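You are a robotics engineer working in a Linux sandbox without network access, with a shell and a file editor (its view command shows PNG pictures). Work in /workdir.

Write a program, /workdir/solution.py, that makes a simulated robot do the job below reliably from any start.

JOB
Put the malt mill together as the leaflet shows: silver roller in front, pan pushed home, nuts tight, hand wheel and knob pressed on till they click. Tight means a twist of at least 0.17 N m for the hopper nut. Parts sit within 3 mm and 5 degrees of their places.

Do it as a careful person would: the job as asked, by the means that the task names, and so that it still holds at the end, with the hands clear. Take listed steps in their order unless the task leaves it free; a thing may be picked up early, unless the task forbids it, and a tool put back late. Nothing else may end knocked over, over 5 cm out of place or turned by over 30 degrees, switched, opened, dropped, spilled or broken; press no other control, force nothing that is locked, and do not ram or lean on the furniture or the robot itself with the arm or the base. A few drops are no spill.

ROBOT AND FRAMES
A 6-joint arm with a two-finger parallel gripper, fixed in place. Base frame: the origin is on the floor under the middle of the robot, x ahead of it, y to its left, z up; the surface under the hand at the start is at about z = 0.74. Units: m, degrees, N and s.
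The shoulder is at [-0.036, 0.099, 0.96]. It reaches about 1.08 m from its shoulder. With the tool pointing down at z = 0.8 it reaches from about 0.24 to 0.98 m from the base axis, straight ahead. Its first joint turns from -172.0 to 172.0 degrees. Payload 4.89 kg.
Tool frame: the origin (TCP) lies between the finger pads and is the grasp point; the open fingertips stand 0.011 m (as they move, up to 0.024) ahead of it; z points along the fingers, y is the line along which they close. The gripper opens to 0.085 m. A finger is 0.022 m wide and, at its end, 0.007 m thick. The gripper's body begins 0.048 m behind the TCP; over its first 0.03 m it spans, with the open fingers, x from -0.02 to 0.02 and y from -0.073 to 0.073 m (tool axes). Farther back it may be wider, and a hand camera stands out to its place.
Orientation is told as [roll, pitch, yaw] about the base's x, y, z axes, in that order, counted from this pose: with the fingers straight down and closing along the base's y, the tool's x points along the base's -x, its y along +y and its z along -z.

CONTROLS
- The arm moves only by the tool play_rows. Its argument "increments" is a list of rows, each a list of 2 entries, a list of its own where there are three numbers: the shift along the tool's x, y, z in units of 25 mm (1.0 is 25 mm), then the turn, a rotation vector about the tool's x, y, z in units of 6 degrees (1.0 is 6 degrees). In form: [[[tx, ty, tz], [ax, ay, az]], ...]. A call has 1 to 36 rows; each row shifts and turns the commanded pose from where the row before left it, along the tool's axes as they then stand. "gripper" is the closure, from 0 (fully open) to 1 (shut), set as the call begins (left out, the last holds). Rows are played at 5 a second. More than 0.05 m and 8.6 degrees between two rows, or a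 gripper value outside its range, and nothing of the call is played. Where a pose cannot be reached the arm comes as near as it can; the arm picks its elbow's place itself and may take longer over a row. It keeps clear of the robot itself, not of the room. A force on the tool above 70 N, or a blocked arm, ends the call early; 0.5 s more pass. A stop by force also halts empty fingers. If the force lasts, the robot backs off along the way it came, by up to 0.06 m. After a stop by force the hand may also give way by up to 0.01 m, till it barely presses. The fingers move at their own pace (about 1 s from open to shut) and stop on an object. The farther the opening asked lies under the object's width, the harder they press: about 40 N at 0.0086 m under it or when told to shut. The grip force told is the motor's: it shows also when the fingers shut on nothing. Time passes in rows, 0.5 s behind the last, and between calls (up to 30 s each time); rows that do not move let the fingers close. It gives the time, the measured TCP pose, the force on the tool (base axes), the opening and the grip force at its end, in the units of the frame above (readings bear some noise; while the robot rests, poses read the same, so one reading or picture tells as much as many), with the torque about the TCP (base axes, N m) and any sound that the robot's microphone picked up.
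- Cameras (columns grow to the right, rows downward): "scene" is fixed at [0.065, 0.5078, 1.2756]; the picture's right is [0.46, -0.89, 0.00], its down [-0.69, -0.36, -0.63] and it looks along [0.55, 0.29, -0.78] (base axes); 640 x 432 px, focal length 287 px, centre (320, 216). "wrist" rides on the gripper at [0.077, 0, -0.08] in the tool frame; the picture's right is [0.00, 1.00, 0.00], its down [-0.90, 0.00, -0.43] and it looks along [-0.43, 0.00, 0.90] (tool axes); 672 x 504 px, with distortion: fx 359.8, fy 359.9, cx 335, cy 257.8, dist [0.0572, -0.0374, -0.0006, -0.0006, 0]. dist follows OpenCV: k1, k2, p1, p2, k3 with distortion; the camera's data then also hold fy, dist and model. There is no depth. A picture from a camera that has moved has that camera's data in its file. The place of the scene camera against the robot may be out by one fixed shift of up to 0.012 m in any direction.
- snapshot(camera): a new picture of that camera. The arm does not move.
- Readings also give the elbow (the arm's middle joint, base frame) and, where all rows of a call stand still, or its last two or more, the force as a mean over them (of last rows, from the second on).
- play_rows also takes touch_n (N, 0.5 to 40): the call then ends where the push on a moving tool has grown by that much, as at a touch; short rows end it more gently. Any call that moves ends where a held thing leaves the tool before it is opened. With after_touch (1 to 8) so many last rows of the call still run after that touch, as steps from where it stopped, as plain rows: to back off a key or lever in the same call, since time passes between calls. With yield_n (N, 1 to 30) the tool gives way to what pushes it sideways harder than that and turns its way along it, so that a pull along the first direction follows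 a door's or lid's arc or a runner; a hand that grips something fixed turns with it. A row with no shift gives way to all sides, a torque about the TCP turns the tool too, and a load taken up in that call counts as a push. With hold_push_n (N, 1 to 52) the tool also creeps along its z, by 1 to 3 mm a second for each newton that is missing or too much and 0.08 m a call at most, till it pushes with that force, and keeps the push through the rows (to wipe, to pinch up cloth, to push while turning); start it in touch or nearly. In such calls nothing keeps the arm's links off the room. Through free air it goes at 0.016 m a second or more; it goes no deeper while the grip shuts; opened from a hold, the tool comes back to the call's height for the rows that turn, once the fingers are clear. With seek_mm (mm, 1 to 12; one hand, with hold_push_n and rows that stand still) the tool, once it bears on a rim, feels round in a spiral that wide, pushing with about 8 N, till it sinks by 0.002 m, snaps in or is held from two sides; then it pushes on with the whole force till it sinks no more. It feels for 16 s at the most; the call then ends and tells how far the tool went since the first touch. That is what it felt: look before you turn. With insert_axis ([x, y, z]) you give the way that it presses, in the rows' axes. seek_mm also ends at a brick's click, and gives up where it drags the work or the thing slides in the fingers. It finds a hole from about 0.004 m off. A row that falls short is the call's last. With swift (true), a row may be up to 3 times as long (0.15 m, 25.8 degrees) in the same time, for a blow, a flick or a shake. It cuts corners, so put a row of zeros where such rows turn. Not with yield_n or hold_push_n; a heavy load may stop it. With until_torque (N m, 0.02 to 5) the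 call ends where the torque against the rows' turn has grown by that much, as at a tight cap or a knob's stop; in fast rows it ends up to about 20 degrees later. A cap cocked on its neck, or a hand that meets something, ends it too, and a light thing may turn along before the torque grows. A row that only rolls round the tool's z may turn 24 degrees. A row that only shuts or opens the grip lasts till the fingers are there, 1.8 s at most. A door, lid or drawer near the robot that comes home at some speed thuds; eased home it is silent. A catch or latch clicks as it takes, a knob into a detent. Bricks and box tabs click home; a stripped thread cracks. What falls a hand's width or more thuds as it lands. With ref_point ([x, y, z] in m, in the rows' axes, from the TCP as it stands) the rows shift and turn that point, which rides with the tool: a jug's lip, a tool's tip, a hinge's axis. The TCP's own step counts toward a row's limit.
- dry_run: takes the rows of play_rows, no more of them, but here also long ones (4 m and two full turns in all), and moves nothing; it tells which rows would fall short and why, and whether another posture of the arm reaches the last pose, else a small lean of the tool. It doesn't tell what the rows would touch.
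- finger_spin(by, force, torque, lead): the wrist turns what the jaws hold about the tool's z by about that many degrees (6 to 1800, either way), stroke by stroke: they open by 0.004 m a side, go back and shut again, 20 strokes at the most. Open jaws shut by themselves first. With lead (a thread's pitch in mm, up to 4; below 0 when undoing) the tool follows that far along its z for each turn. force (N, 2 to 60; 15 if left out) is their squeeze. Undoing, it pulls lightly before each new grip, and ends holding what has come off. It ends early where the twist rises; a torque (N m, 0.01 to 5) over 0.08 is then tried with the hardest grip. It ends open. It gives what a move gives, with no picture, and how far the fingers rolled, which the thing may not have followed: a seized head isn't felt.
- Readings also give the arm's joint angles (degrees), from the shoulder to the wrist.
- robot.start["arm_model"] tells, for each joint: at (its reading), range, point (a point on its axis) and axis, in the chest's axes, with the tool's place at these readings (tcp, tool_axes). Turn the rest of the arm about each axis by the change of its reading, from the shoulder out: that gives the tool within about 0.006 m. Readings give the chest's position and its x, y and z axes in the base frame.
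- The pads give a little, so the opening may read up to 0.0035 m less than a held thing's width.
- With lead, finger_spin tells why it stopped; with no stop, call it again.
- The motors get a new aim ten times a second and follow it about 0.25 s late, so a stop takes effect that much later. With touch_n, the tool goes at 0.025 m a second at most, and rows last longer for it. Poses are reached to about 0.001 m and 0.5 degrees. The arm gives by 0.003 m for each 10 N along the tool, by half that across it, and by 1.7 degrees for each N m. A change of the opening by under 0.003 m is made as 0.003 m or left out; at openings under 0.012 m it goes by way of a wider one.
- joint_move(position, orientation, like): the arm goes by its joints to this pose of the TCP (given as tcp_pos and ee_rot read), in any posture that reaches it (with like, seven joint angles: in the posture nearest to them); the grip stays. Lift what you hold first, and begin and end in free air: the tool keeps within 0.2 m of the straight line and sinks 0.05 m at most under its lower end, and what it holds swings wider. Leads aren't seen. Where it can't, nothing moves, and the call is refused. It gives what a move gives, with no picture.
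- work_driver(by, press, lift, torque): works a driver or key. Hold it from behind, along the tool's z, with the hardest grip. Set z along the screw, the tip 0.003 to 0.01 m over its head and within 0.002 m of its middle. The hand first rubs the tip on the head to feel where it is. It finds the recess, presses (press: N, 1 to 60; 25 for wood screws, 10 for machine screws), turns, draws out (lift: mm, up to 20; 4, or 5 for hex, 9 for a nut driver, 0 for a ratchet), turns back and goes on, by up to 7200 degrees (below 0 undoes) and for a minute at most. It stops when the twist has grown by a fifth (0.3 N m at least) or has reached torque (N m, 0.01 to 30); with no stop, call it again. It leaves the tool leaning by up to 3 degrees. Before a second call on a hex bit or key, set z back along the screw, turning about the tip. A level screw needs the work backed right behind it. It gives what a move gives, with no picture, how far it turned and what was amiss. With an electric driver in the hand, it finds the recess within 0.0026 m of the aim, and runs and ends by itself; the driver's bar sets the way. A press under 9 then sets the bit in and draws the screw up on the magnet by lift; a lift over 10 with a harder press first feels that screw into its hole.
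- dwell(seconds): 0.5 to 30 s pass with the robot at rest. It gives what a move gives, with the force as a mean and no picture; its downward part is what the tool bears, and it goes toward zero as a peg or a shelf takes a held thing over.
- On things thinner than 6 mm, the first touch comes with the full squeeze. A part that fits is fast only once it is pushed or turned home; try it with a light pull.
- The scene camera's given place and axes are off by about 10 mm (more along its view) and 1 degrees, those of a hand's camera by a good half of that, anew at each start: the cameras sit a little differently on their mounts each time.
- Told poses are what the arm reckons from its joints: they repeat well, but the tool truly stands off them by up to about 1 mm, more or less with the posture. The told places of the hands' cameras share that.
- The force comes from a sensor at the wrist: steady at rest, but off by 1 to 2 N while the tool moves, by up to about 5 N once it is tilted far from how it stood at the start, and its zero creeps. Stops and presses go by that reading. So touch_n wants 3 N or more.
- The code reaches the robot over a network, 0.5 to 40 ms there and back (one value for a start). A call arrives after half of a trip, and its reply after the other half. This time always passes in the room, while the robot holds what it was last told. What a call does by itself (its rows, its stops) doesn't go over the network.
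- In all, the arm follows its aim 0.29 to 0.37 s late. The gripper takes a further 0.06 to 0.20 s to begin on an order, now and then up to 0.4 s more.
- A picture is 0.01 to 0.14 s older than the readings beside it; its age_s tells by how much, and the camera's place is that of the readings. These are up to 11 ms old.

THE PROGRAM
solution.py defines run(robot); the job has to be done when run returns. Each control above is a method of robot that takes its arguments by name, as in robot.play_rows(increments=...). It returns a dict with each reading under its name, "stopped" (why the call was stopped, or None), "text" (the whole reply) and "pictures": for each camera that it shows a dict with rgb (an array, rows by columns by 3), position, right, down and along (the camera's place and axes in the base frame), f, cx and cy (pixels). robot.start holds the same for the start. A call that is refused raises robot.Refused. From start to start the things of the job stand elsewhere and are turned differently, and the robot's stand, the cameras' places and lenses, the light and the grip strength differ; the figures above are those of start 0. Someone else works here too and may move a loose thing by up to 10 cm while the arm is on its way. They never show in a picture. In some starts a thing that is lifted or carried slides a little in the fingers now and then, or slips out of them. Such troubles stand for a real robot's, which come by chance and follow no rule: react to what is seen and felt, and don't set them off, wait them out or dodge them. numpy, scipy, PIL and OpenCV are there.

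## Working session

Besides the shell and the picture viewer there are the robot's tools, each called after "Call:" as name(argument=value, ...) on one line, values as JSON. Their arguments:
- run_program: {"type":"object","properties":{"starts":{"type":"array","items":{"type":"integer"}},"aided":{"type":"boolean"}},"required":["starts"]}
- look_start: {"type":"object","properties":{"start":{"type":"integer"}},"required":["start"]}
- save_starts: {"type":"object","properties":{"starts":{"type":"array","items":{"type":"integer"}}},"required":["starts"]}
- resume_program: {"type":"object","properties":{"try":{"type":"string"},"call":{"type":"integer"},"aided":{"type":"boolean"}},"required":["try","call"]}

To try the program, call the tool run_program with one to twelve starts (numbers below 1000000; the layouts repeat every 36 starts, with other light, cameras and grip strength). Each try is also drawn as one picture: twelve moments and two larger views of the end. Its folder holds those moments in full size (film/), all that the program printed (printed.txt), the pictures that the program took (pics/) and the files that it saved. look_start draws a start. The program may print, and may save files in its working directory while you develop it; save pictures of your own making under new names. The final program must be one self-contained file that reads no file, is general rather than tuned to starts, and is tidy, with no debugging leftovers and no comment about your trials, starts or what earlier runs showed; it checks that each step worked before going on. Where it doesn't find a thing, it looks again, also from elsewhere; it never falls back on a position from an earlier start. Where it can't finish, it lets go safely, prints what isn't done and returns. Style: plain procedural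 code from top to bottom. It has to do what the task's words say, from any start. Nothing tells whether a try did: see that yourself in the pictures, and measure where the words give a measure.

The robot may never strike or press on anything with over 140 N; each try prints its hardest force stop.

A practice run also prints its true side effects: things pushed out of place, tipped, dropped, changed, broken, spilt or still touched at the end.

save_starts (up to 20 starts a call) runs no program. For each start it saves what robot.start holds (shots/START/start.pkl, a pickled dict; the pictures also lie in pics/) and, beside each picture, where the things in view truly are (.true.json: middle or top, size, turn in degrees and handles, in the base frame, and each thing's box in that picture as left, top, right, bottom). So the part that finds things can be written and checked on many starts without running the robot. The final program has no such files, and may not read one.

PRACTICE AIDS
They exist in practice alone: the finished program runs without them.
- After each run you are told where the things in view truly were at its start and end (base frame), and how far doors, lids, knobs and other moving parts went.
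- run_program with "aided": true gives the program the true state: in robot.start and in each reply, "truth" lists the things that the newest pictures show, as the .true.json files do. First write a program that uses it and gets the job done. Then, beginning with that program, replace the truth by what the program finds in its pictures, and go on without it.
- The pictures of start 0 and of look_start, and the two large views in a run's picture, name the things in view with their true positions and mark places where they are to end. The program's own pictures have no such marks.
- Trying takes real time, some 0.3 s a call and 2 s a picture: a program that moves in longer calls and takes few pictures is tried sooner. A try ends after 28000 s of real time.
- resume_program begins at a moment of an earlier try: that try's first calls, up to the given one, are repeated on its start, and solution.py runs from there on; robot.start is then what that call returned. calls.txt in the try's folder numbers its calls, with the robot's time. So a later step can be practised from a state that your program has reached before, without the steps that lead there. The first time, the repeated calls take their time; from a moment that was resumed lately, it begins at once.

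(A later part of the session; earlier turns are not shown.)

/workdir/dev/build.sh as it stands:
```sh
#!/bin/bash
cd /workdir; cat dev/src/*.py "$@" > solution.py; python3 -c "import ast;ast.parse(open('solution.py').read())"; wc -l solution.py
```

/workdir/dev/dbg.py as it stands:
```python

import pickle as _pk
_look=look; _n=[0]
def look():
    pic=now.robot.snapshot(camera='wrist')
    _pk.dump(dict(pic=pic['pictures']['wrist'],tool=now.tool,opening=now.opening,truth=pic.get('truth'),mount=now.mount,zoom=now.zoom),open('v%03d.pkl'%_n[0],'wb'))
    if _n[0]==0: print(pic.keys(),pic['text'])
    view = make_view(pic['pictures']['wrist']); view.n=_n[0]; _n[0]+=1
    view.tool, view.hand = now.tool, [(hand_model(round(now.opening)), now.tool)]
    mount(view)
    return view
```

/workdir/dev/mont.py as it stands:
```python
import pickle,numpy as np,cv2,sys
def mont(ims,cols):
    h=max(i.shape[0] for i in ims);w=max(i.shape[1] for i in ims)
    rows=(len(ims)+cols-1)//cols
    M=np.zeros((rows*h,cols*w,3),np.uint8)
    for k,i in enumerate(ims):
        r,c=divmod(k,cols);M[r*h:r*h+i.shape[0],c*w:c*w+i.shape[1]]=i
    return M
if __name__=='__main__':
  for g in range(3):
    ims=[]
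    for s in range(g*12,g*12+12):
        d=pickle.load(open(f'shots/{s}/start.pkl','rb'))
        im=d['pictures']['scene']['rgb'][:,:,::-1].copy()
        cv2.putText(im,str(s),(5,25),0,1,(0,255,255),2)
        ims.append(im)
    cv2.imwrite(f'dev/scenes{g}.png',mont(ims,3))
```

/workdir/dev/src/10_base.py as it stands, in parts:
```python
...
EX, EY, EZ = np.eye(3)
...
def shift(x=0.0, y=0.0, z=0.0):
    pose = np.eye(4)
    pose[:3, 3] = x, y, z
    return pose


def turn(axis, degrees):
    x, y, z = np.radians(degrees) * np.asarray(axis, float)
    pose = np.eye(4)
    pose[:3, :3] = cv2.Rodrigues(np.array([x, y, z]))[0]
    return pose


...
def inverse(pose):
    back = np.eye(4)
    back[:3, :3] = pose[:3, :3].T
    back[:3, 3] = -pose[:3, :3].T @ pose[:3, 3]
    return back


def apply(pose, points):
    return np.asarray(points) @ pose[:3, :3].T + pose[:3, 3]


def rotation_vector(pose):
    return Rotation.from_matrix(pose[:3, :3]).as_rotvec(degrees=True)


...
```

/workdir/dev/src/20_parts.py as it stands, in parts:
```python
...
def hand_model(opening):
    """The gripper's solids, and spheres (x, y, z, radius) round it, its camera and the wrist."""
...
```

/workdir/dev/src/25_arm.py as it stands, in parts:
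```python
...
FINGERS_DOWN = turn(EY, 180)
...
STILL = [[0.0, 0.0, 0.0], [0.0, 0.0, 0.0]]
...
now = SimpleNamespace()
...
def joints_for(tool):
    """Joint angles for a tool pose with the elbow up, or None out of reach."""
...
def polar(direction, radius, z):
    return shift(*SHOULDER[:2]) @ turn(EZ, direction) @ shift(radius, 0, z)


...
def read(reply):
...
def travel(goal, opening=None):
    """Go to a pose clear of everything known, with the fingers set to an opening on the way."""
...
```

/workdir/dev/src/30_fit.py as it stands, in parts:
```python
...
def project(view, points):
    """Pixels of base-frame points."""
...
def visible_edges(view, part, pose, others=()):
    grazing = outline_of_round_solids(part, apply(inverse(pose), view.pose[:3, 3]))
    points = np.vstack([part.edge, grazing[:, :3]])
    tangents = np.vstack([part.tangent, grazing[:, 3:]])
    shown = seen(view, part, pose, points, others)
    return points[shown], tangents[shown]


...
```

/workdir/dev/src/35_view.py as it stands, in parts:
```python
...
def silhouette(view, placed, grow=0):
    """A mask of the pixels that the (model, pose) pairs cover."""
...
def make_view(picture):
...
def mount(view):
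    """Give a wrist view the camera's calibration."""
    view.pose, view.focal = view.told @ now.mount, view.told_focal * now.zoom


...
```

Call:
run_program(starts=[1,4,27], aided=true)

```text
start 1: the program ran to its end; ended at 58 s after 38 calls; force stops 0; side effects: none; picture: runs/008_start1/film.png
truly, at the start (base frame, m): mill frame middle [0.508, 0.567, 0.808], turned 134.0 degrees; grist pan middle [0.257, 0.656, 0.761], turned -42.0 degrees; drive roller middle [0.615, 0.36, 0.762], turned -146.0 degrees; idle roller middle [0.67, 0.425, 0.762], turned -146.0 degrees; bearing keeper middle [0.378, 0.482, 0.755], turned -26.0 degrees; bearing keeper middle [0.642, 0.208, 0.755], turned 123.0 degrees; malt hopper middle [0.533, 0.814, 0.777], turned -169.0 degrees; finger guard middle [0.15, 0.715, 0.751], turned 98.0 degrees; hopper lid middle [0.102, 0.886, 0.753], turned 139.0 degrees; hopper nut middle [0.392, 0.616, 0.752], turned 149.0 degrees; hopper nut middle [0.44, 0.441, 0.752], turned -70.0 degrees; hand wheel middle [0.546, 0.281, 0.76], turned -146.0 degrees; roller knob middle [0.316, 0.786, 0.753], turned -116.0 degrees
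truly, at the end (base frame, m): mill frame middle [0.508, 0.567, 0.808], turned 134.0 degrees; grist pan middle [0.257, 0.656, 0.761], turned -42.0 degrees; drive roller middle [0.615, 0.36, 0.762], turned -146.0 degrees; idle roller middle [0.67, 0.425, 0.762], turned -146.0 degrees; bearing keeper middle [0.378, 0.482, 0.755], turned -26.0 degrees; malt hopper middle [0.533, 0.814, 0.777], turned -169.0 degrees; finger guard middle [0.15, 0.715, 0.751], turned 98.0 degrees; hopper lid middle [0.102, 0.886, 0.753], turned 139.0 degrees; hopper nut middle [0.392, 0.616, 0.752], turned 149.0 degrees; hopper nut middle [0.44, 0.441, 0.752], turned -70.0 degrees; hand wheel middle [0.546, 0.281, 0.76], turned -146.0 degrees; roller knob middle [0.316, 0.786, 0.753], turned -116.0 degrees; roller rest middle [0.643, 0.393, 0.745], turned -56.0 degrees; mill leaflet middle [0.857, 0.61, 0.873], turned -47.0 degrees
dict_keys(['stopped', 'text', 'taken', 'truth', 'pictures']) taken
[(0.6, 0.39), (0.53, 0.45), (0.61, 0.45), (0.94, 0.43), (0.57, 0.37)]
[(0.56, 0.41), (0.48, 0.41), (0.48, 0.41), (0.8, 0.18), (0.81, 0.4)]

start 4: the program ran to its end; ended at 51 s after 36 calls; force stops 0; side effects: none; picture: runs/008_start4/film.png
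truly, at the start (base frame, m): mill frame middle [0.458, 0.715, 0.808], turned -131.0 degrees; grist pan middle [0.252, 0.676, 0.761], turned -53.0 degrees; drive roller middle [0.519, 0.44, 0.762], turned -163.0 degrees; idle roller middle [0.59, 0.486, 0.762], turned -163.0 degrees; bearing keeper middle [0.374, 0.544, 0.755], turned 139.0 degrees; bearing keeper middle [0.448, 0.356, 0.755], turned 88.0 degrees; malt hopper middle [0.339, 0.881, 0.777], turned 147.0 degrees; finger guard middle [0.125, 0.691, 0.751], turned -32.0 degrees; hopper lid middle [0.061, 0.789, 0.753], turned -57.0 degrees; hopper nut middle [0.331, 0.611, 0.752], turned -31.0 degrees; hopper nut middle [0.353, 0.39, 0.752], turned -108.0 degrees; hand wheel middle [0.558, 0.253, 0.76], turned 126.0 degrees; roller knob middle [0.198, 0.758, 0.753], turned 157.0 degrees; roller rest middle [0.555, 0.463, 0.745], turned -73.0 degrees
truly, at the end (base frame, m): mill frame middle [0.458, 0.715, 0.808], turned -131.0 degrees; grist pan middle [0.252, 0.676, 0.761], turned -53.0 degrees; drive roller middle [0.519, 0.44, 0.762], turned -163.0 degrees; idle roller middle [0.59, 0.486, 0.762], turned -163.0 degrees; bearing keeper middle [0.374, 0.544, 0.755], turned 139.0 degrees; bearing keeper middle [0.448, 0.356, 0.755], turned 88.0 degrees; malt hopper middle [0.339, 0.881, 0.777], turned 147.0 degrees; finger guard middle [0.125, 0.691, 0.751], turned -32.0 degrees; hopper lid middle [0.061, 0.789, 0.753], turned -57.0 degrees; hopper nut middle [0.331, 0.611, 0.752], turned -31.0 degrees; hopper nut middle [0.353, 0.39, 0.752], turned -108.0 degrees; hand wheel middle [0.558, 0.253, 0.76], turned 126.0 degrees; roller knob middle [0.198, 0.758, 0.753], turned 157.0 degrees; roller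 rest middle [0.555, 0.463, 0.745], turned -73.0 degrees; mill leaflet middle [0.849, 0.556, 0.873], turned -58.0 degrees
dict_keys(['stopped', 'text', 'taken', 'truth', 'pictures']) taken
[(0.25, 0.38), (0.21, 0.38), (0.21, 0.38), (0.45, 0.35), (0.48, 0.23)]
0 80 no clear way for the arm
[(0.56, 0.35), (0.56, 0.35), (0.56, 0.35), (1.26, 0.34), (0.99, 0.53)]

start 27: the program ran to its end; ended at 56 s after 38 calls; force stops 0; side effects: none; picture: runs/008_start27/film.png
truly, at the start (base frame, m): mill frame middle [0.347, 0.555, 0.808], turned -48.0 degrees; grist pan middle [0.143, 0.575, 0.761], turned 49.0 degrees; drive roller middle [0.588, 0.356, 0.762], turned -112.0 degrees; idle roller middle [0.598, 0.441, 0.762], turned -112.0 degrees; bearing keeper middle [0.357, 0.375, 0.755], turned 125.0 degrees; bearing keeper middle [0.428, 0.3, 0.755], turned 7.0 degrees; malt hopper middle [0.214, 0.723, 0.777], turned -35.0 degrees; finger guard middle [-0.036, 0.799, 0.751], turned -142.0 degrees; hopper lid middle [0.42, 0.76, 0.753], turned 131.0 degrees; hopper nut middle [0.197, 0.461, 0.752], turned 155.0 degrees; hopper nut middle [0.438, 0.386, 0.752], turned 145.0 degrees; hand wheel middle [0.467, 0.192, 0.76], turned -77.0 degrees; roller knob middle [0.141, 0.904, 0.753], turned -32.0 degrees
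truly, at the end (base frame, m): mill frame middle [0.347, 0.555, 0.808], turned -48.0 degrees; grist pan middle [0.143, 0.575, 0.761], turned 49.0 degrees; drive roller middle [0.588, 0.356, 0.762], turned -112.0 degrees; idle roller middle [0.598, 0.441, 0.762], turned -112.0 degrees; bearing keeper middle [0.357, 0.375, 0.755], turned 125.0 degrees; bearing keeper middle [0.428, 0.3, 0.755], turned 7.0 degrees; malt hopper middle [0.214, 0.723, 0.777], turned -35.0 degrees; finger guard middle [-0.036, 0.799, 0.751], turned -142.0 degrees; hopper lid middle [0.42, 0.76, 0.753], turned 131.0 degrees; hopper nut middle [0.197, 0.461, 0.752], turned 155.0 degrees; hopper nut middle [0.438, 0.386, 0.752], turned 145.0 degrees; hand wheel middle [0.467, 0.192, 0.76], turned -77.0 degrees; roller knob middle [0.141, 0.904, 0.753], turned -32.0 degrees; roller rest middle [0.593, 0.398, 0.745], turned -22.0 degrees; mill leaflet middle [0.726, 0.583, 0.873], turned -48.0 degrees
dict_keys(['stopped', 'text', 'taken', 'truth', 'pictures']) taken
[(0.77, 0.22), (0.74, 0.22), (0.68, 0.22), (0.66, 0.4), (0.84, 0.42)]
[(0.68, 0.39), (0.51, 0.32), (0.51, 0.32), (0.55, 0.22), (0.9, 0.24)]
```

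```bash
cd /workdir; cat > dev/e6.py <<'E'

def run(robot):
    now.robot,now.things,now.held,now.room,now.table,now.mount,now.zoom=robot,[],None,None,0.74,np.eye(4),1.0
    read(robot.start)
    goal=polar(50,0.68,0.97)@FINGERS_DOWN
    log=open('log.txt','w')
    def show(tag):
        e=inverse(goal)@now.tool
        q=np.array(now.reply['joint angles'])[[0,1,3,4,5,6]]
        print(tag,(e[:3,3]*1e3).round(1),rotation_vector(e).round(1),(joints_for(now.tool)-joints_for(goal)).round(2),file=log)
    def raw(rows,**k): read(robot.play_rows(increments=rows,**k))
    travel(goal);show('arrive')
    for i in range(3): raw([STILL]);show('still')
    for ax in range(3):
        for sgn in (1,-1):
            for i in range(4):
                d=[0,0,0];d[ax]=sgn*0.4/25
                raw([[d,[0,0,0]]]);show('ax%d %+.1f'%(ax,sgn*0.4))
    for k in range(3):
        raw([[[0,0,-1.],[0,0,0]]]);raw([[[0,0,.25],[0,0,0]]]*4);show('updown')
    for k in range(2):
        raw([[[0,0,-1.],[0,0,0]]]);raw([[[0,0,.1],[0,0,0]]]*10,touch_n=5);show('updown touch')
    for k in range(2):
        raw([[[1,0,0.],[0,0,0]]]);raw([[[-.25,0,0],[0,0,0]]]*4);show('from+x')
        raw([[[-1,0,0.],[0,0,0]]]);raw([[[.25,0,0],[0,0,0]]]*4);show('from-x')
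        raw([[[0,1,0.],[0,0,0]]]);raw([[[0,-.25,0],[0,0,0]]]*4);show('from+y')
        raw([[[0,-1,0.],[0,0,0]]]);raw([[[0,.25,0],[0,0,0]]]*4);show('from-y')
    log.close()
E
dev/build.sh dev/dbg.py dev/e6.py
```

```text
734 solution.py
```

Call:
run_program(starts=[1])

```text
start 1: the program ran to its end; ended at 59 s after 54 calls; force stops 0; side effects: none; picture: runs/009_start1/film.png
truly, at the start (base frame, m): mill frame middle [0.508, 0.567, 0.808], turned 134.0 degrees; grist pan middle [0.257, 0.656, 0.761], turned -42.0 degrees; drive roller middle [0.615, 0.36, 0.762], turned -146.0 degrees; idle roller middle [0.67, 0.425, 0.762], turned -146.0 degrees; bearing keeper middle [0.378, 0.482, 0.755], turned -26.0 degrees; bearing keeper middle [0.642, 0.208, 0.755], turned 123.0 degrees; malt hopper middle [0.533, 0.814, 0.777], turned -169.0 degrees; finger guard middle [0.15, 0.715, 0.751], turned 98.0 degrees; hopper lid middle [0.102, 0.886, 0.753], turned 139.0 degrees; hopper nut middle [0.392, 0.616, 0.752], turned 149.0 degrees; hopper nut middle [0.44, 0.441, 0.752], turned -70.0 degrees; hand wheel middle [0.546, 0.281, 0.76], turned -146.0 degrees; roller knob middle [0.316, 0.786, 0.753], turned -116.0 degrees
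truly, at the end (base frame, m): mill frame middle [0.508, 0.567, 0.808], turned 134.0 degrees; grist pan middle [0.257, 0.656, 0.761], turned -42.0 degrees; drive roller middle [0.615, 0.36, 0.762], turned -146.0 degrees; idle roller middle [0.67, 0.425, 0.762], turned -146.0 degrees; bearing keeper middle [0.378, 0.482, 0.755], turned -26.0 degrees; malt hopper middle [0.533, 0.814, 0.777], turned -169.0 degrees; finger guard middle [0.15, 0.715, 0.751], turned 98.0 degrees; hopper lid middle [0.102, 0.886, 0.753], turned 139.0 degrees; hopper nut middle [0.392, 0.616, 0.752], turned 149.0 degrees; hopper nut middle [0.44, 0.441, 0.752], turned -70.0 degrees; hand wheel middle [0.546, 0.281, 0.76], turned -146.0 degrees; roller knob middle [0.316, 0.786, 0.753], turned -116.0 degrees; roller rest middle [0.643, 0.393, 0.745], turned -56.0 degrees; mill leaflet middle [0.857, 0.61, 0.873], turned -47.0 degrees
```

```bash
cd /workdir; cat $(ls -d runs/*_start1 | tail -1)/log.txt | tr -s ' '
```

```text
arrive [-0.8 -0.5 -0.2] [ 0.1 -0.1 0.1] [-0. 0.05 -0.08 0.09 0.08 0.1 ]
still [-0.7 -0.2 -0.2] [ 0.1 -0.1 0.1] [ 0.02 0.04 -0.05 0.1 0.08 0.12]
still [-0.8 -0.3 -0.1] [ 0.1 -0.1 0.1] [ 0.02 0.05 -0.06 0.11 0.08 0.12]
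still [-0.8 -0.3 -0.1] [ 0.1 -0.1 0.1] [ 0.02 0.05 -0.06 0.11 0.08 0.12]
ax0 +0.4 [-0.1 0.3 -0.1] [ 0.1 -0.1 0.1] [ 0.06 -0.04 0.07 0.15 0.08 0.16]
ax0 +0.4 [-0.1 0.3 -0.2] [ 0.1 -0.1 0.1] [ 0.06 -0.04 0.07 0.14 0.08 0.16]
ax0 +0.4 [ 0.7 -0.3 -0.1] [ 0.1 -0.1 0.1] [-0.01 -0.14 0.23 0.21 0.08 0.09]
ax0 +0.4 [ 0.6 -0.2 -0.2] [ 0.1 -0.1 0.1] [-0. -0.13 0.2 0.19 0.08 0.1 ]
ax0 -0.4 [ 0.6 -0.2 -0.2] [ 0.1 -0.1 0.1] [-0. -0.13 0.2 0.19 0.08 0.1 ]
ax0 -0.4 [ 0.6 -0.2 -0.2] [ 0.1 -0.1 0.1] [-0. -0.13 0.2 0.19 0.08 0.1 ]
ax0 -0.4 [-0.2 0.4 0. ] [ 0.1 -0.1 0.1] [ 0.07 -0.02 0.07 0.16 0.08 0.17]
ax0 -0.4 [-0.2 0.4 0. ] [ 0.1 -0.1 0.1] [ 0.07 -0.02 0.07 0.16 0.08 0.17]
ax1 +0.4 [-0.2 0.4 0. ] [ 0.1 -0.1 0.1] [ 0.07 -0.02 0.07 0.16 0.08 0.17]
ax1 +0.4 [-0.2 0.4 0. ] [ 0.1 -0.1 0.1] [ 0.07 -0.02 0.07 0.16 0.08 0.17]
ax1 +0.4 [-0.6 1.1 -0.1] [ 0.1 -0.1 0.1] [ 0.13 0.03 -0.03 0.12 0.08 0.23]
ax1 +0.4 [-0.1 2.2 -0.1] [ 0.1 -0.1 0.1] [ 0.21 -0.04 0.07 0.15 0.08 0.31]
ax1 -0.4 [-0.8 1.1 -0.1] [ 0.1 -0.1 0.1] [ 0.13 0.05 -0.07 0.11 0.08 0.23]
ax1 -0.4 [-0.8 1.1 -0.1] [ 0.1 -0.1 0.1] [ 0.13 0.05 -0.07 0.11 0.08 0.23]
ax1 -0.4 [-0.2 0.5 -0.1] [ 0.1 -0.1 0.1] [ 0.08 -0.03 0.06 0.15 0.08 0.18]
ax1 -0.4 [-0.2 0.5 -0.1] [ 0.1 -0.1 0.1] [ 0.08 -0.03 0.06 0.15 0.08 0.18]
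ax2 +0.4 [-0.2 0.5 -0.1] [ 0.1 -0.1 0.1] [ 0.08 -0.03 0.06 0.15 0.08 0.18]
ax2 +0.4 [-0.9 -0.3 0.7] [ 0.1 -0.1 0.1] [ 0.02 0.1 -0.02 0.2 0.08 0.12]
ax2 +0.4 [-0.8 -0.1 0.6] [ 0.1 -0.1 0.1] [0.03 0.08 0. 0.2 0.08 0.13]
ax2 +0.4 [-0.5 0. 1.5] [ 0.1 -0.1 0.1] [0.04 0.08 0.13 0.34 0.08 0.14]
ax2 -0.4 [-0.5 0. 1.5] [ 0.1 -0.1 0.1] [0.04 0.08 0.13 0.34 0.08 0.14]
ax2 -0.4 [-0.7 0.1 0.5] [ 0.1 -0.1 0.1] [0.05 0.07 0. 0.19 0.08 0.15]
ax2 -0.4 [-0.7 0.1 0.6] [ 0.1 -0.1 0.1] [0.05 0.07 0.01 0.2 0.08 0.15]
ax2 -0.4 [-0.8 -0. -0.4] [ 0.1 -0.1 0.1] [ 0.04 0.04 -0.09 0.07 0.08 0.14]
updown [-0.6 -0.1 -0.3] [ 0.1 -0.1 0.1] [ 0.03 0.01 -0.04 0.1 0.08 0.13]
updown [-0.4 -0. -0.2] [ 0.1 -0.1 0.1] [ 0.03 -0. 0. 0.12 0.08 0.13]
updown [-0.1 -0.2 -0.6] [ 0.1 -0.1 0.1] [ 0.02 -0.06 0.03 0.09 0.08 0.12]
updown touch [-0.4 0.5 -0.3] [ 0.1 -0.1 0.1] [ 0.07 -0.01 -0. 0.11 0.08 0.17]
updown touch [-0.2 0.3 -0.5] [ 0.1 -0.1 0.1] [ 0.05 -0.05 0.03 0.1 0.08 0.15]
from+x [-0.7 0.2 -1.2] [0.1 0. 0.1] [ 0.07 0.05 -0.25 -0.18 0.1 0.17]
from-x [-0.4 0.1 -0.5] [ 0.1 -0.1 0.1] [ 0.04 -0.01 -0.03 0.08 0.08 0.14]
from+y [-0.6 0.8 -0.4] [ 0. -0.1 0.1] [ 0.07 0.02 -0.06 0.05 -0.02 0.17]
from-y [-0.6 -0.3 -0.4] [ 0.1 -0.1 0.1] [ 0.02 0.02 -0.06 0.08 0.08 0.12]
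from+x [-0. -0.2 -0.4] [0.1 0. 0.1] [ 0.02 -0.01 -0.04 -0.03 0.1 0.12]
from-x [-0.2 -0.1 -1. ] [ 0.1 -0.1 0.1] [ 0.02 -0.06 -0.03 0.03 0.08 0.12]
from+y [-0.5 0.4 -0.8] [ 0.1 -0.1 0.1] [ 0.07 -0.01 -0.07 0.03 0.08 0.17]
from-y [-0.9 -0.3 -0.9] [ 0.1 -0.1 0.1] [ 0.02 0.03 -0.16 -0.01 0.08 0.12]
```

```bash
cd /workdir; cat > dev/e6.py <<'E'

def run(robot):
    now.robot,now.things,now.held,now.room,now.table,now.mount,now.zoom=robot,[],None,None,0.74,np.eye(4),1.0
    read(robot.start)
    goal=shift(0.5,0.5,0.97)@turn(EZ,50)@FINGERS_DOWN
    log=open('log.txt','w')
    def raw(rows,**k): read(robot.play_rows(increments=rows,**k))
    travel(goal)
    for ax in range(3):
        out=[]
        for sgn in (1,-1):
            for i in range(10):
                d=np.zeros(3);d[ax]=sgn*0.25/25
                raw([[(goal[:3,:3].T@d).tolist(),[0,0,0]]]);out.append((now.tool[ax,3]-goal[ax,3])*1e3)
        print('pos',ax,np.round(out,1).tolist(),file=log)
    for ax in range(3):
        out=[]
        for sgn in (1,-1):
            for i in range(8):
                d=np.zeros(3);d[ax]=sgn*0.2/6
                raw([[[0,0,0],(goal[:3,:3].T@d).tolist()]]);out.append(now.reply['ee_rot'])
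        print('rot',ax,str(out).replace(', ',','),file=log)
    out=[]
    for i in range(16):
        raw([[[0,0,0],[0,0,7.3/6]]]);out.append(now.reply['ee_rot']+(np.array(now.reply['tcp_pos'])*1e3-[500,500,970]).round(1).tolist())
    print(str(out).replace(', ',','),file=log)
    log.close()
E
dev/build.sh dev/dbg.py dev/e6.py
```

```text
733 solution.py
```

Call:
run_program(starts=[1])

```text
start 1: the program ran to its end; ended at 109 s after 125 calls; force stops 0; side effects: none; picture: runs/010_start1/film.png
truly, at the start (base frame, m): mill frame middle [0.508, 0.567, 0.808], turned 134.0 degrees; grist pan middle [0.257, 0.656, 0.761], turned -42.0 degrees; drive roller middle [0.615, 0.36, 0.762], turned -146.0 degrees; idle roller middle [0.67, 0.425, 0.762], turned -146.0 degrees; bearing keeper middle [0.378, 0.482, 0.755], turned -26.0 degrees; bearing keeper middle [0.642, 0.208, 0.755], turned 123.0 degrees; malt hopper middle [0.533, 0.814, 0.777], turned -169.0 degrees; finger guard middle [0.15, 0.715, 0.751], turned 98.0 degrees; hopper lid middle [0.102, 0.886, 0.753], turned 139.0 degrees; hopper nut middle [0.392, 0.616, 0.752], turned 149.0 degrees; hopper nut middle [0.44, 0.441, 0.752], turned -70.0 degrees; hand wheel middle [0.546, 0.281, 0.76], turned -146.0 degrees; roller knob middle [0.316, 0.786, 0.753], turned -116.0 degrees
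truly, at the end (base frame, m): mill frame middle [0.508, 0.567, 0.808], turned 134.0 degrees; grist pan middle [0.257, 0.656, 0.761], turned -42.0 degrees; drive roller middle [0.615, 0.36, 0.762], turned -146.0 degrees; idle roller middle [0.67, 0.425, 0.762], turned -146.0 degrees; bearing keeper middle [0.378, 0.482, 0.755], turned -26.0 degrees; bearing keeper middle [0.642, 0.208, 0.755], turned 123.0 degrees; malt hopper middle [0.533, 0.814, 0.777], turned -169.0 degrees; finger guard middle [0.15, 0.715, 0.751], turned 98.0 degrees; hopper lid middle [0.102, 0.886, 0.753], turned 139.0 degrees; hopper nut middle [0.392, 0.616, 0.752], turned 149.0 degrees; hopper nut middle [0.44, 0.441, 0.752], turned -70.0 degrees; hand wheel middle [0.546, 0.281, 0.76], turned -146.0 degrees; roller knob middle [0.316, 0.786, 0.753], turned -116.0 degrees; roller rest middle [0.643, 0.393, 0.745], turned -56.0 degrees; mill leaflet middle [0.857, 0.61, 0.873], turned -47.0 degrees
```

```bash
cd /workdir; cat $(ls -d runs/*_start1 | tail -1)/log.txt | tr -s ' '
```

```text
pos 0 [0.5, 0.5, 1.6, 1.5, 1.5, 1.5, 2.7, 2.6, 2.6, 3.5, 2.7, 2.7, 2.7, 2.7, 1.7, 1.7, 1.7, 0.5, 0.5, 0.5]
pos 1 [0.6, 0.6, 1.5, 1.4, 1.4, 1.4, 2.6, 2.5, 2.5, 3.6, 3.5, 2.4, 2.4, 2.4, 1.5, 1.6, 1.6, 1.6, 0.4, 0.5]
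pos 2 [0.2, 0.2, 1.1, 1.1, 1.1, 1.1, 1.1, 2.1, 2.1, 2.1, 2.1, 2.1, 2.1, 1.2, 1.2, 1.2, 1.2, 1.2, 0.2, 0.2]
rot 0 [[0.2,-0.3,50.0],[0.1,-0.3,50.0],[0.1,-0.3,50.0],[0.5,-0.7,50.0],[0.5,-0.7,50.0],[0.8,-1.1,50.0],[0.8,-1.0,50.0],[0.8,-1.0,50.0],[0.8,-1.0,50.0],[0.8,-1.0,50.0],[0.5,-0.7,50.0],[0.5,-0.7,50.0],[0.5,-0.7,50.0],[0.1,-0.3,50.0],[0.1,-0.3,50.0],[-0.2,0.0,50.0]]
rot 1 [[-0.2,0.1,50.0],[0.2,0.4,50.0],[0.2,0.4,50.0],[0.5,0.7,50.0],[0.5,0.7,50.0],[0.5,0.7,50.0],[0.9,1.1,50.0],[0.9,1.1,50.0],[0.9,1.1,50.0],[0.9,1.1,50.0],[0.5,0.7,50.0],[0.5,0.7,50.0],[0.2,0.4,50.0],[0.2,0.4,50.0],[0.2,0.4,50.0],[-0.2,0.1,50.0]]
rot 2 [[-0.2,0.0,50.0],[-0.2,0.0,50.5],[-0.2,0.0,50.5],[-0.2,0.0,50.5],[-0.2,0.0,51.0],[-0.2,0.0,51.0],[-0.2,0.1,51.5],[-0.2,0.0,51.5],[-0.2,0.0,51.5],[-0.2,0.0,51.5],[-0.2,0.1,51.0],[-0.2,0.0,51.0],[-0.2,0.1,50.5],[-0.2,0.1,50.5],[-0.2,0.1,50.5],[-0.2,0.1,50.0]]
[[-0.2,0.0,42.9,0.1,0.2,0.2],[-0.2,0.0,35.6,0.1,0.2,0.2],[-0.2,0.0,28.0,0.1,0.2,0.2],[-0.2,0.0,20.9,0.1,0.1,0.2],[-0.2,0.0,13.7,0.2,0.1,0.1],[-0.2,0.0,6.4,0.2,0.1,0.1],[-0.2,0.0,-1.2,0.2,0.1,0.1],[-0.2,0.0,-8.5,0.2,0.1,0.1],[-0.2,0.0,-15.7,0.2,0.1,0.1],[-0.2,0.0,-23.0,0.2,0.1,0.0],[-0.2,0.0,-30.3,0.2,0.1,0.0],[-0.2,0.0,-37.5,0.2,0.1,0.0],[-0.2,0.0,-44.7,0.2,0.0,0.0],[-0.2,0.0,-52.2,0.3,0.0,0.0],[-0.2,0.0,-59.3,0.3,0.0,0.0],[-0.2,0.1,-66.8,0.2,0.0,0.0]]
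```

```bash
cd /workdir
cat > dev/load.py <<'E'
import glob,pickle,time,sys
sys.path.insert(0,'/workdir/dev')
for f in sorted(glob.glob('/workdir/dev/src/*.py')): exec(compile(open(f).read(),f,'exec'))
from mont import mont
def L(p): return pickle.load(open(p,'rb'))
def loadview(p,own=False):
    d=L(p);v=make_view(d['pic']);v.rgb=d['pic']['rgb'];v.tool=d['tool'];v.hand=[(hand_model(round(d['opening'])),d['tool'])];v.truth=d.get('truth');v.d=d
    if own: now.mount,now.zoom=d['mount'],d['zoom']
    mount(v);return v
def draw(view,items,s=1,pad=15,gain=1.3,size=None,full=False,others=()):
    px=np.vstack([project(view,apply(p,visible_edges(view,m,p,others)[0])) for m,p in items]+[np.zeros((0,2))])
    if full or not len(px): x0,y0,x1,y1=0,0,672,504
    else: x0,y0=np.maximum(px.min(0)-pad,0).astype(int);x1,y1=(px.max(0)+pad).astype(int)
    im=view.rgb[y0:y1,x0:x1,::-1]
    if size: s=size/max(im.shape[:2])
    im=cv2.resize(np.clip(im*gain,0,255).astype(np.uint8),None,fx=s,fy=s,interpolation=cv2.INTER_CUBIC if s>1 else cv2.INTER_AREA)
    for u,v in (px-[x0,y0]+0.5)*s-0.5: cv2.circle(im,(int(u*16),int(v*16)),12 if s>1.5 else 6,(255,0,255),-1,cv2.LINE_AA,4)
    return im
now.things,now.held,now.room,now.table,now.mount,now.zoom=[],None,None,0.74,np.eye(4),1.0
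E
python3 - <<'E'
exec(open('/workdir/dev/load.py').read())
V=[loadview(f'/workdir/runs/008_start4/v{k:03d}.pkl') for k in range(8)]
print([round(float(v.noise),2) for v in V])
ims=[]
for v in V:
    im=v.rgb[:,:,::-1].copy();m=silhouette(v,v.hand).astype(np.uint8)
    cv2.drawContours(im,cv2.findContours(m,cv2.RETR_LIST,cv2.CHAIN_APPROX_NONE)[0],-1,(0,255,255),1)
    ims.append(cv2.resize(im,None,fx=.7,fy=.7,interpolation=cv2.INTER_AREA))
cv2.imwrite('/workdir/dev/v.png',mont(ims,4))
E
```

```text
[0.55, 0.61, 0.73, 0.91, 0.74, 0.56, 0.54, 0.51]
```

View /workdir/dev/v.png

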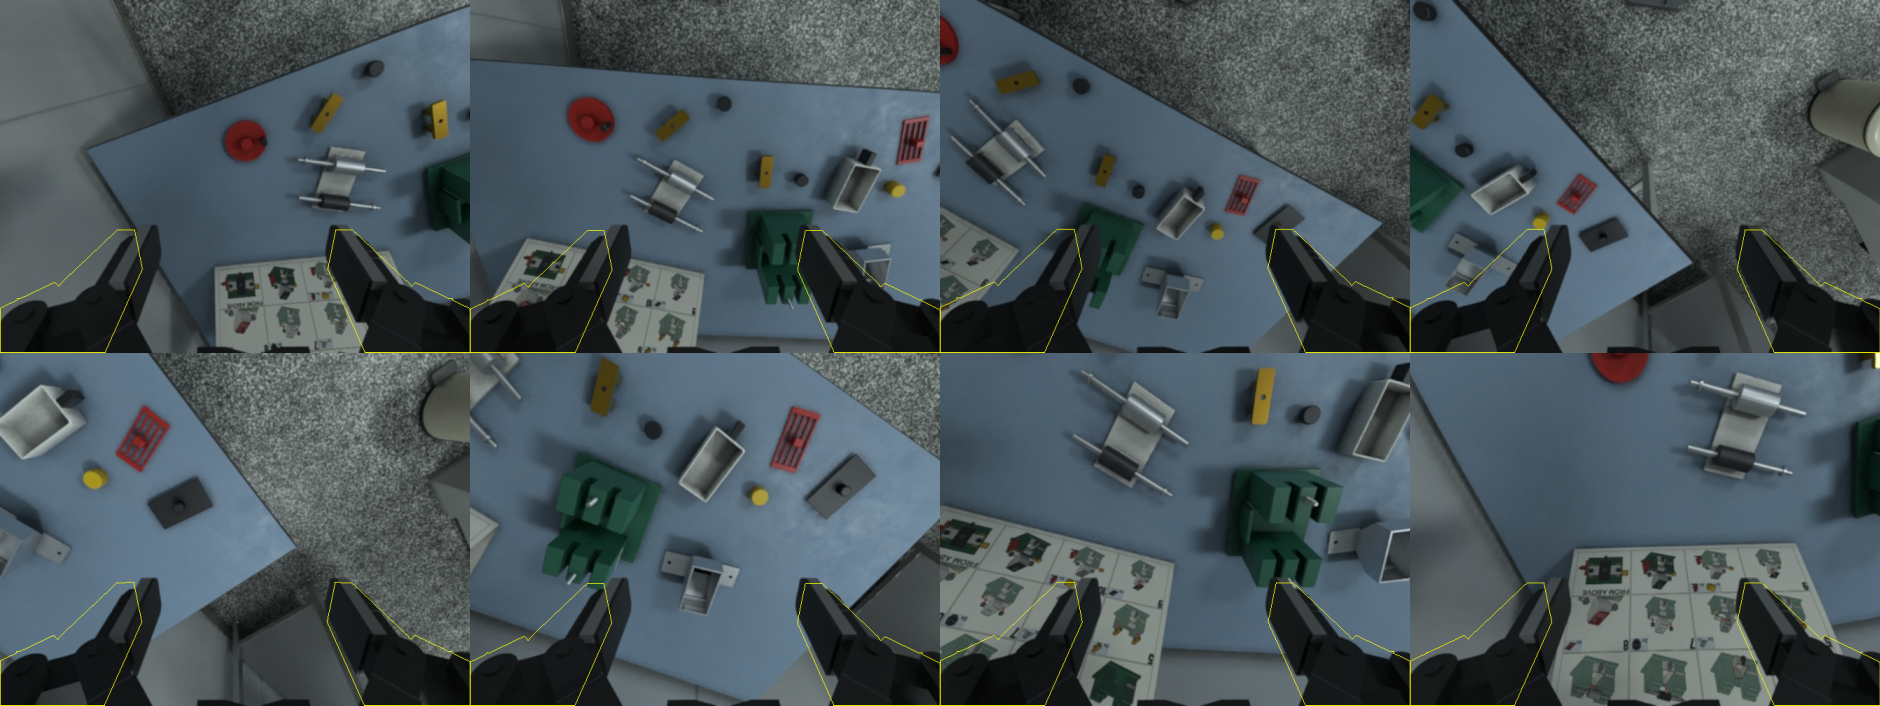

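```bash
cd /workdir && ls dev dev/src runs && cat dev/build.sh && cat dev/src/10_base.py
```

```text
dev:
build.sh
cal0.pkl
cal17.pkl
d1.py
d2.py
d3.py
dbg.py
dims.py
e1.py
e2.py
e3.py
e4.py
e5.py
e6.py
geo.py
lay.py
lib0.py
load.py
mont.py
scenes0.png
scenes1.png
scenes2.png
src
t1.py
v.png
v2.png

dev/src:
10_base.py
20_parts.py
25_arm.py
30_fit.py
35_view.py

runs:
002_start1
004_start0
005_start0
006_start0
007_start17
008_start1
008_start27
008_start4
009_start1
010_start1
#!/bin/bash
cd /workdir; cat dev/src/*.py "$@" > solution.py; python3 -c "import ast;ast.parse(open('solution.py').read())"; wc -l solution.py
"""Assemble the malt mill as its leaflet shows.

Every part has a solid model. The wrist camera is calibrated on the mill's frame; parts are
found by colour and located by fitting their model's edges, on the table, in the hand and on
the mill. Grasps are chosen by reach and clearance, and every insertion is felt and looked at.
Lengths are metres and angles degrees, except that the part models are written in millimetres.
"""
from functools import lru_cache
from types import SimpleNamespace

import cv2
import numpy as np
from scipy import ndimage
from scipy.spatial import ConvexHull
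from scipy.spatial.transform import Rotation

MM = 0.001
EX, EY, EZ = np.eye(3)


# ---------------------------------------------------------------- poses (4 x 4 matrices)

def shift(x=0.0, y=0.0, z=0.0):
    pose = np.eye(4)
    pose[:3, 3] = x, y, z
    return pose


def turn(axis, degrees):
    x, y, z = np.radians(degrees) * np.asarray(axis, float)
    pose = np.eye(4)
    pose[:3, :3] = cv2.Rodrigues(np.array([x, y, z]))[0]
    return pose


def twist(step):
    """The pose for a shift (first three numbers) and a rotation vector in radians."""
    return shift(*step[:3]) @ turn(np.degrees(step[3:]), 1.0)


def inverse(pose):
    back = np.eye(4)
    back[:3, :3] = pose[:3, :3].T
    back[:3, 3] = -pose[:3, :3].T @ pose[:3, 3]
    return back


def apply(pose, points):
    return np.asarray(points) @ pose[:3, :3].T + pose[:3, 3]


def rotation_vector(pose):
    return Rotation.from_matrix(pose[:3, :3]).as_rotvec(degrees=True)


def gap(a, b):
    """Distance and angle between two poses."""
    return np.linalg.norm(a[:3, 3] - b[:3, 3]), np.linalg.norm(rotation_vector(inverse(a) @ b))


def heading(vector):
    return np.degrees(np.arctan2(vector[1], vector[0]))


def wrap(degrees):
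    return (degrees + 180.0) % 360.0 - 180.0


def unit(vectors):
    return vectors / (np.linalg.norm(vectors, axis=-1, keepdims=True) + 1e-12)


def angle_between(a, b):
    return np.degrees(np.arccos(np.clip(unit(a) @ unit(b), -1, 1)))


# ---------------------------------------------------------------- solid models

def solid(corners, colour):
    """A convex solid with its face planes and its sharp edges."""
    corners = np.array(corners, float) * MM
    hull = ConvexHull(corners)
    edges = []
    for face, neighbours in enumerate(hull.neighbors):
        for k, other in enumerate(neighbours):
            if other > face and hull.equations[face, :3] @ hull.equations[other, :3] < 0.97:
                edges.append(corners[np.delete(hull.simplices[face], k)])
    planes = np.unique(hull.equations.round(7), axis=0)
    return SimpleNamespace(corners=corners[hull.vertices], planes=planes, edges=edges,
                           colour=colour, profile=None)


def box(xs, ys, zs, colour):
    return solid([(x, y, z) for x in xs for y in ys for z in zs], colour)


def slab(half_x, half_y, zs, cut, colour):
    """A centred plate whose four corners are cut off."""
    outline = [(half_x - cut, half_y), (half_x, half_y - cut)]
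    return solid([(i * x, j * y, z) for x, y in outline for i in (-1, 1) for j in (-1, 1)
                  for z in zs], colour)


def lathe(profile, colour, place=None):
    """A convex solid of revolution about z; profile lists (radius, height)."""
    place = np.eye(4) if place is None else place
    angles = np.linspace(0, 2 * np.pi, 24, endpoint=False)
    corners = [(r * np.cos(a), r * np.sin(a), z) for r, z in profile for a in angles]
    body = solid(apply(place, np.array(corners) * MM) / MM, colour)
    body.edges, body.profile, body.place = [], np.array(profile, float) * MM, place
    return body


def ring(radius, place):
    """Points and tangents along a circle about the z axis of a pose."""
    angles = np.linspace(0, 2 * np.pi, int(np.clip(radius / MM * 3, 14, 90)), endpoint=False)
    outward = np.c_[np.cos(angles), np.sin(angles), 0 * angles]
    return apply(place, radius * outward), np.cross(EZ, outward) @ place[:3, :3].T


def along_line(a, b, spacing=2.5 * MM):
    """Points and tangents along an edge, short of its ends."""
    count = int(np.linalg.norm(b - a) / spacing)
    share = (np.arange(count)[:, None] + 0.5) / max(count, 1)
    return a + share * (b - a), np.tile(unit(b - a), (count, 1))


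def depth_outside(body, points):
    return (points @ body.planes[:, :3].T + body.planes[:, 3]).max(axis=1)


def outer_edges(solids):
    """Points and tangents along the edges that stand out of a union of solids."""
    lines = [along_line(a, b) for body in solids for a, b in body.edges]
    lines += [ring(r, body.place @ shift(z=z)) for body in solids if body.profile is not None
              for r, z in body.profile]
    points, tangents = np.hsplit(np.vstack([np.hstack(line) for line in lines]), 2)
    across = unit(np.cross(tangents, (0.31, 0.52, 0.8)))
    buried = np.zeros(len(points))
    for a in np.linspace(0, 2 * np.pi, 24, endpoint=False):
        probes = points + 0.6 * MM * (np.cos(a) * across + np.sin(a) * np.cross(tangents, across))
        buried += np.min([depth_outside(body, probes) for body in solids], axis=0) < 1e-7
    keep = np.flatnonzero(buried < 10.5)
    keep = keep[np.unique((points[keep] / (1.2 * MM)).round(), axis=0, return_index=True)[1]]
    return np.c_[points[keep], tangents[keep]]


def model(solids, holes=()):
    """A part: convex solids, points on its edges and coloured points on its faces."""
    faces, colours = [], []
    for body in solids:
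        points = surface_points(body)
        for other in solids:
            if other is not body:
                points = points[depth_outside(other, points) > 0.2 * MM]
        faces.append(points)
        colours += [body.colour] * len(points)
    edges = np.vstack([outer_edges(solids)] + [
        np.hstack(ring(radius * MM, shift(*np.array(centre) * MM))) for centre, radius in holes])
    corners = np.vstack([body.corners for body in solids])
    return SimpleNamespace(solids=solids, edge=edges[:, :3], tangent=edges[:, 3:],
                           face=np.vstack(faces), colour=np.array(colours),
                           corners=corners[ConvexHull(corners).vertices],
                           middle=(corners.min(0) + corners.max(0)) / 2,
                           size=corners.max(0) - corners.min(0))


def surface_points(body, density=1 / (4 * MM) ** 2):
    hull = ConvexHull(body.corners)
    triangles = body.corners[hull.simplices]
    sides = triangles[:, 1:] - triangles[:, :1]
    area = np.linalg.norm(np.cross(sides[:, 0], sides[:, 1]), axis=1) / 2
    count = int(np.clip(area.sum() * density, 20, 400))
    index = np.arange(count) + 0.5
    chosen = np.searchsorted(np.cumsum(area) / area.sum(), index / count)
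    weights = np.c_[index * 0.7548777 % 1, index * 0.5698403 % 1]
    weights = np.where(weights.sum(1, keepdims=True) > 1, 1 - weights, weights)
    return triangles[chosen, 0] + np.einsum('nk,nkd->nd', weights, sides[chosen])


def hidden(solids, points, eye, margin=-0.25 * MM):
    """Which points have one of the solids, grown by the margin, between them and the eye."""
    blocked = np.zeros(len(points), bool)
    for body in solids:
        at_point = points @ body.planes[:, :3].T + body.planes[:, 3] - margin
        at_eye = body.planes[:, :3] @ eye + body.planes[:, 3] - margin
        rate = at_eye - at_point
        rate[np.abs(rate) < 1e-12] = 1e-12
        crossing = -at_point / rate
        enter = np.where(rate < 0, crossing, 0).max(axis=1)
        leave = np.where(rate > 0, crossing, 1).min(axis=1)
        blocked |= np.maximum(enter, 0) < np.minimum(leave, 1)
    return blocked


def outline_of_round_solids(part, eye):
    """Points and tangents along the lines where the line of sight grazes a round solid."""
    lines = [np.zeros((0, 6))]
    for body in part.solids:
        if body.profile is None:
            continue
        local = apply(inverse(body.place), eye)
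        for (r0, z0), (r1, z1) in zip(body.profile[:-1], body.profile[1:]):
            if abs(r1 - r0) > 1e-6 or np.hypot(*local[:2]) < 1.2 * r0:
                continue
            for side in (-1, 1):
                a = np.arctan2(local[1], local[0]) + side * np.arccos(r0 / np.hypot(*local[:2]))
                ends = [(r0 * np.cos(a), r0 * np.sin(a), z) for z in (z0, z1)]
                lines.append(np.hstack(along_line(*apply(body.place, ends), 1.5 * MM)))
    return np.vstack(lines)
```

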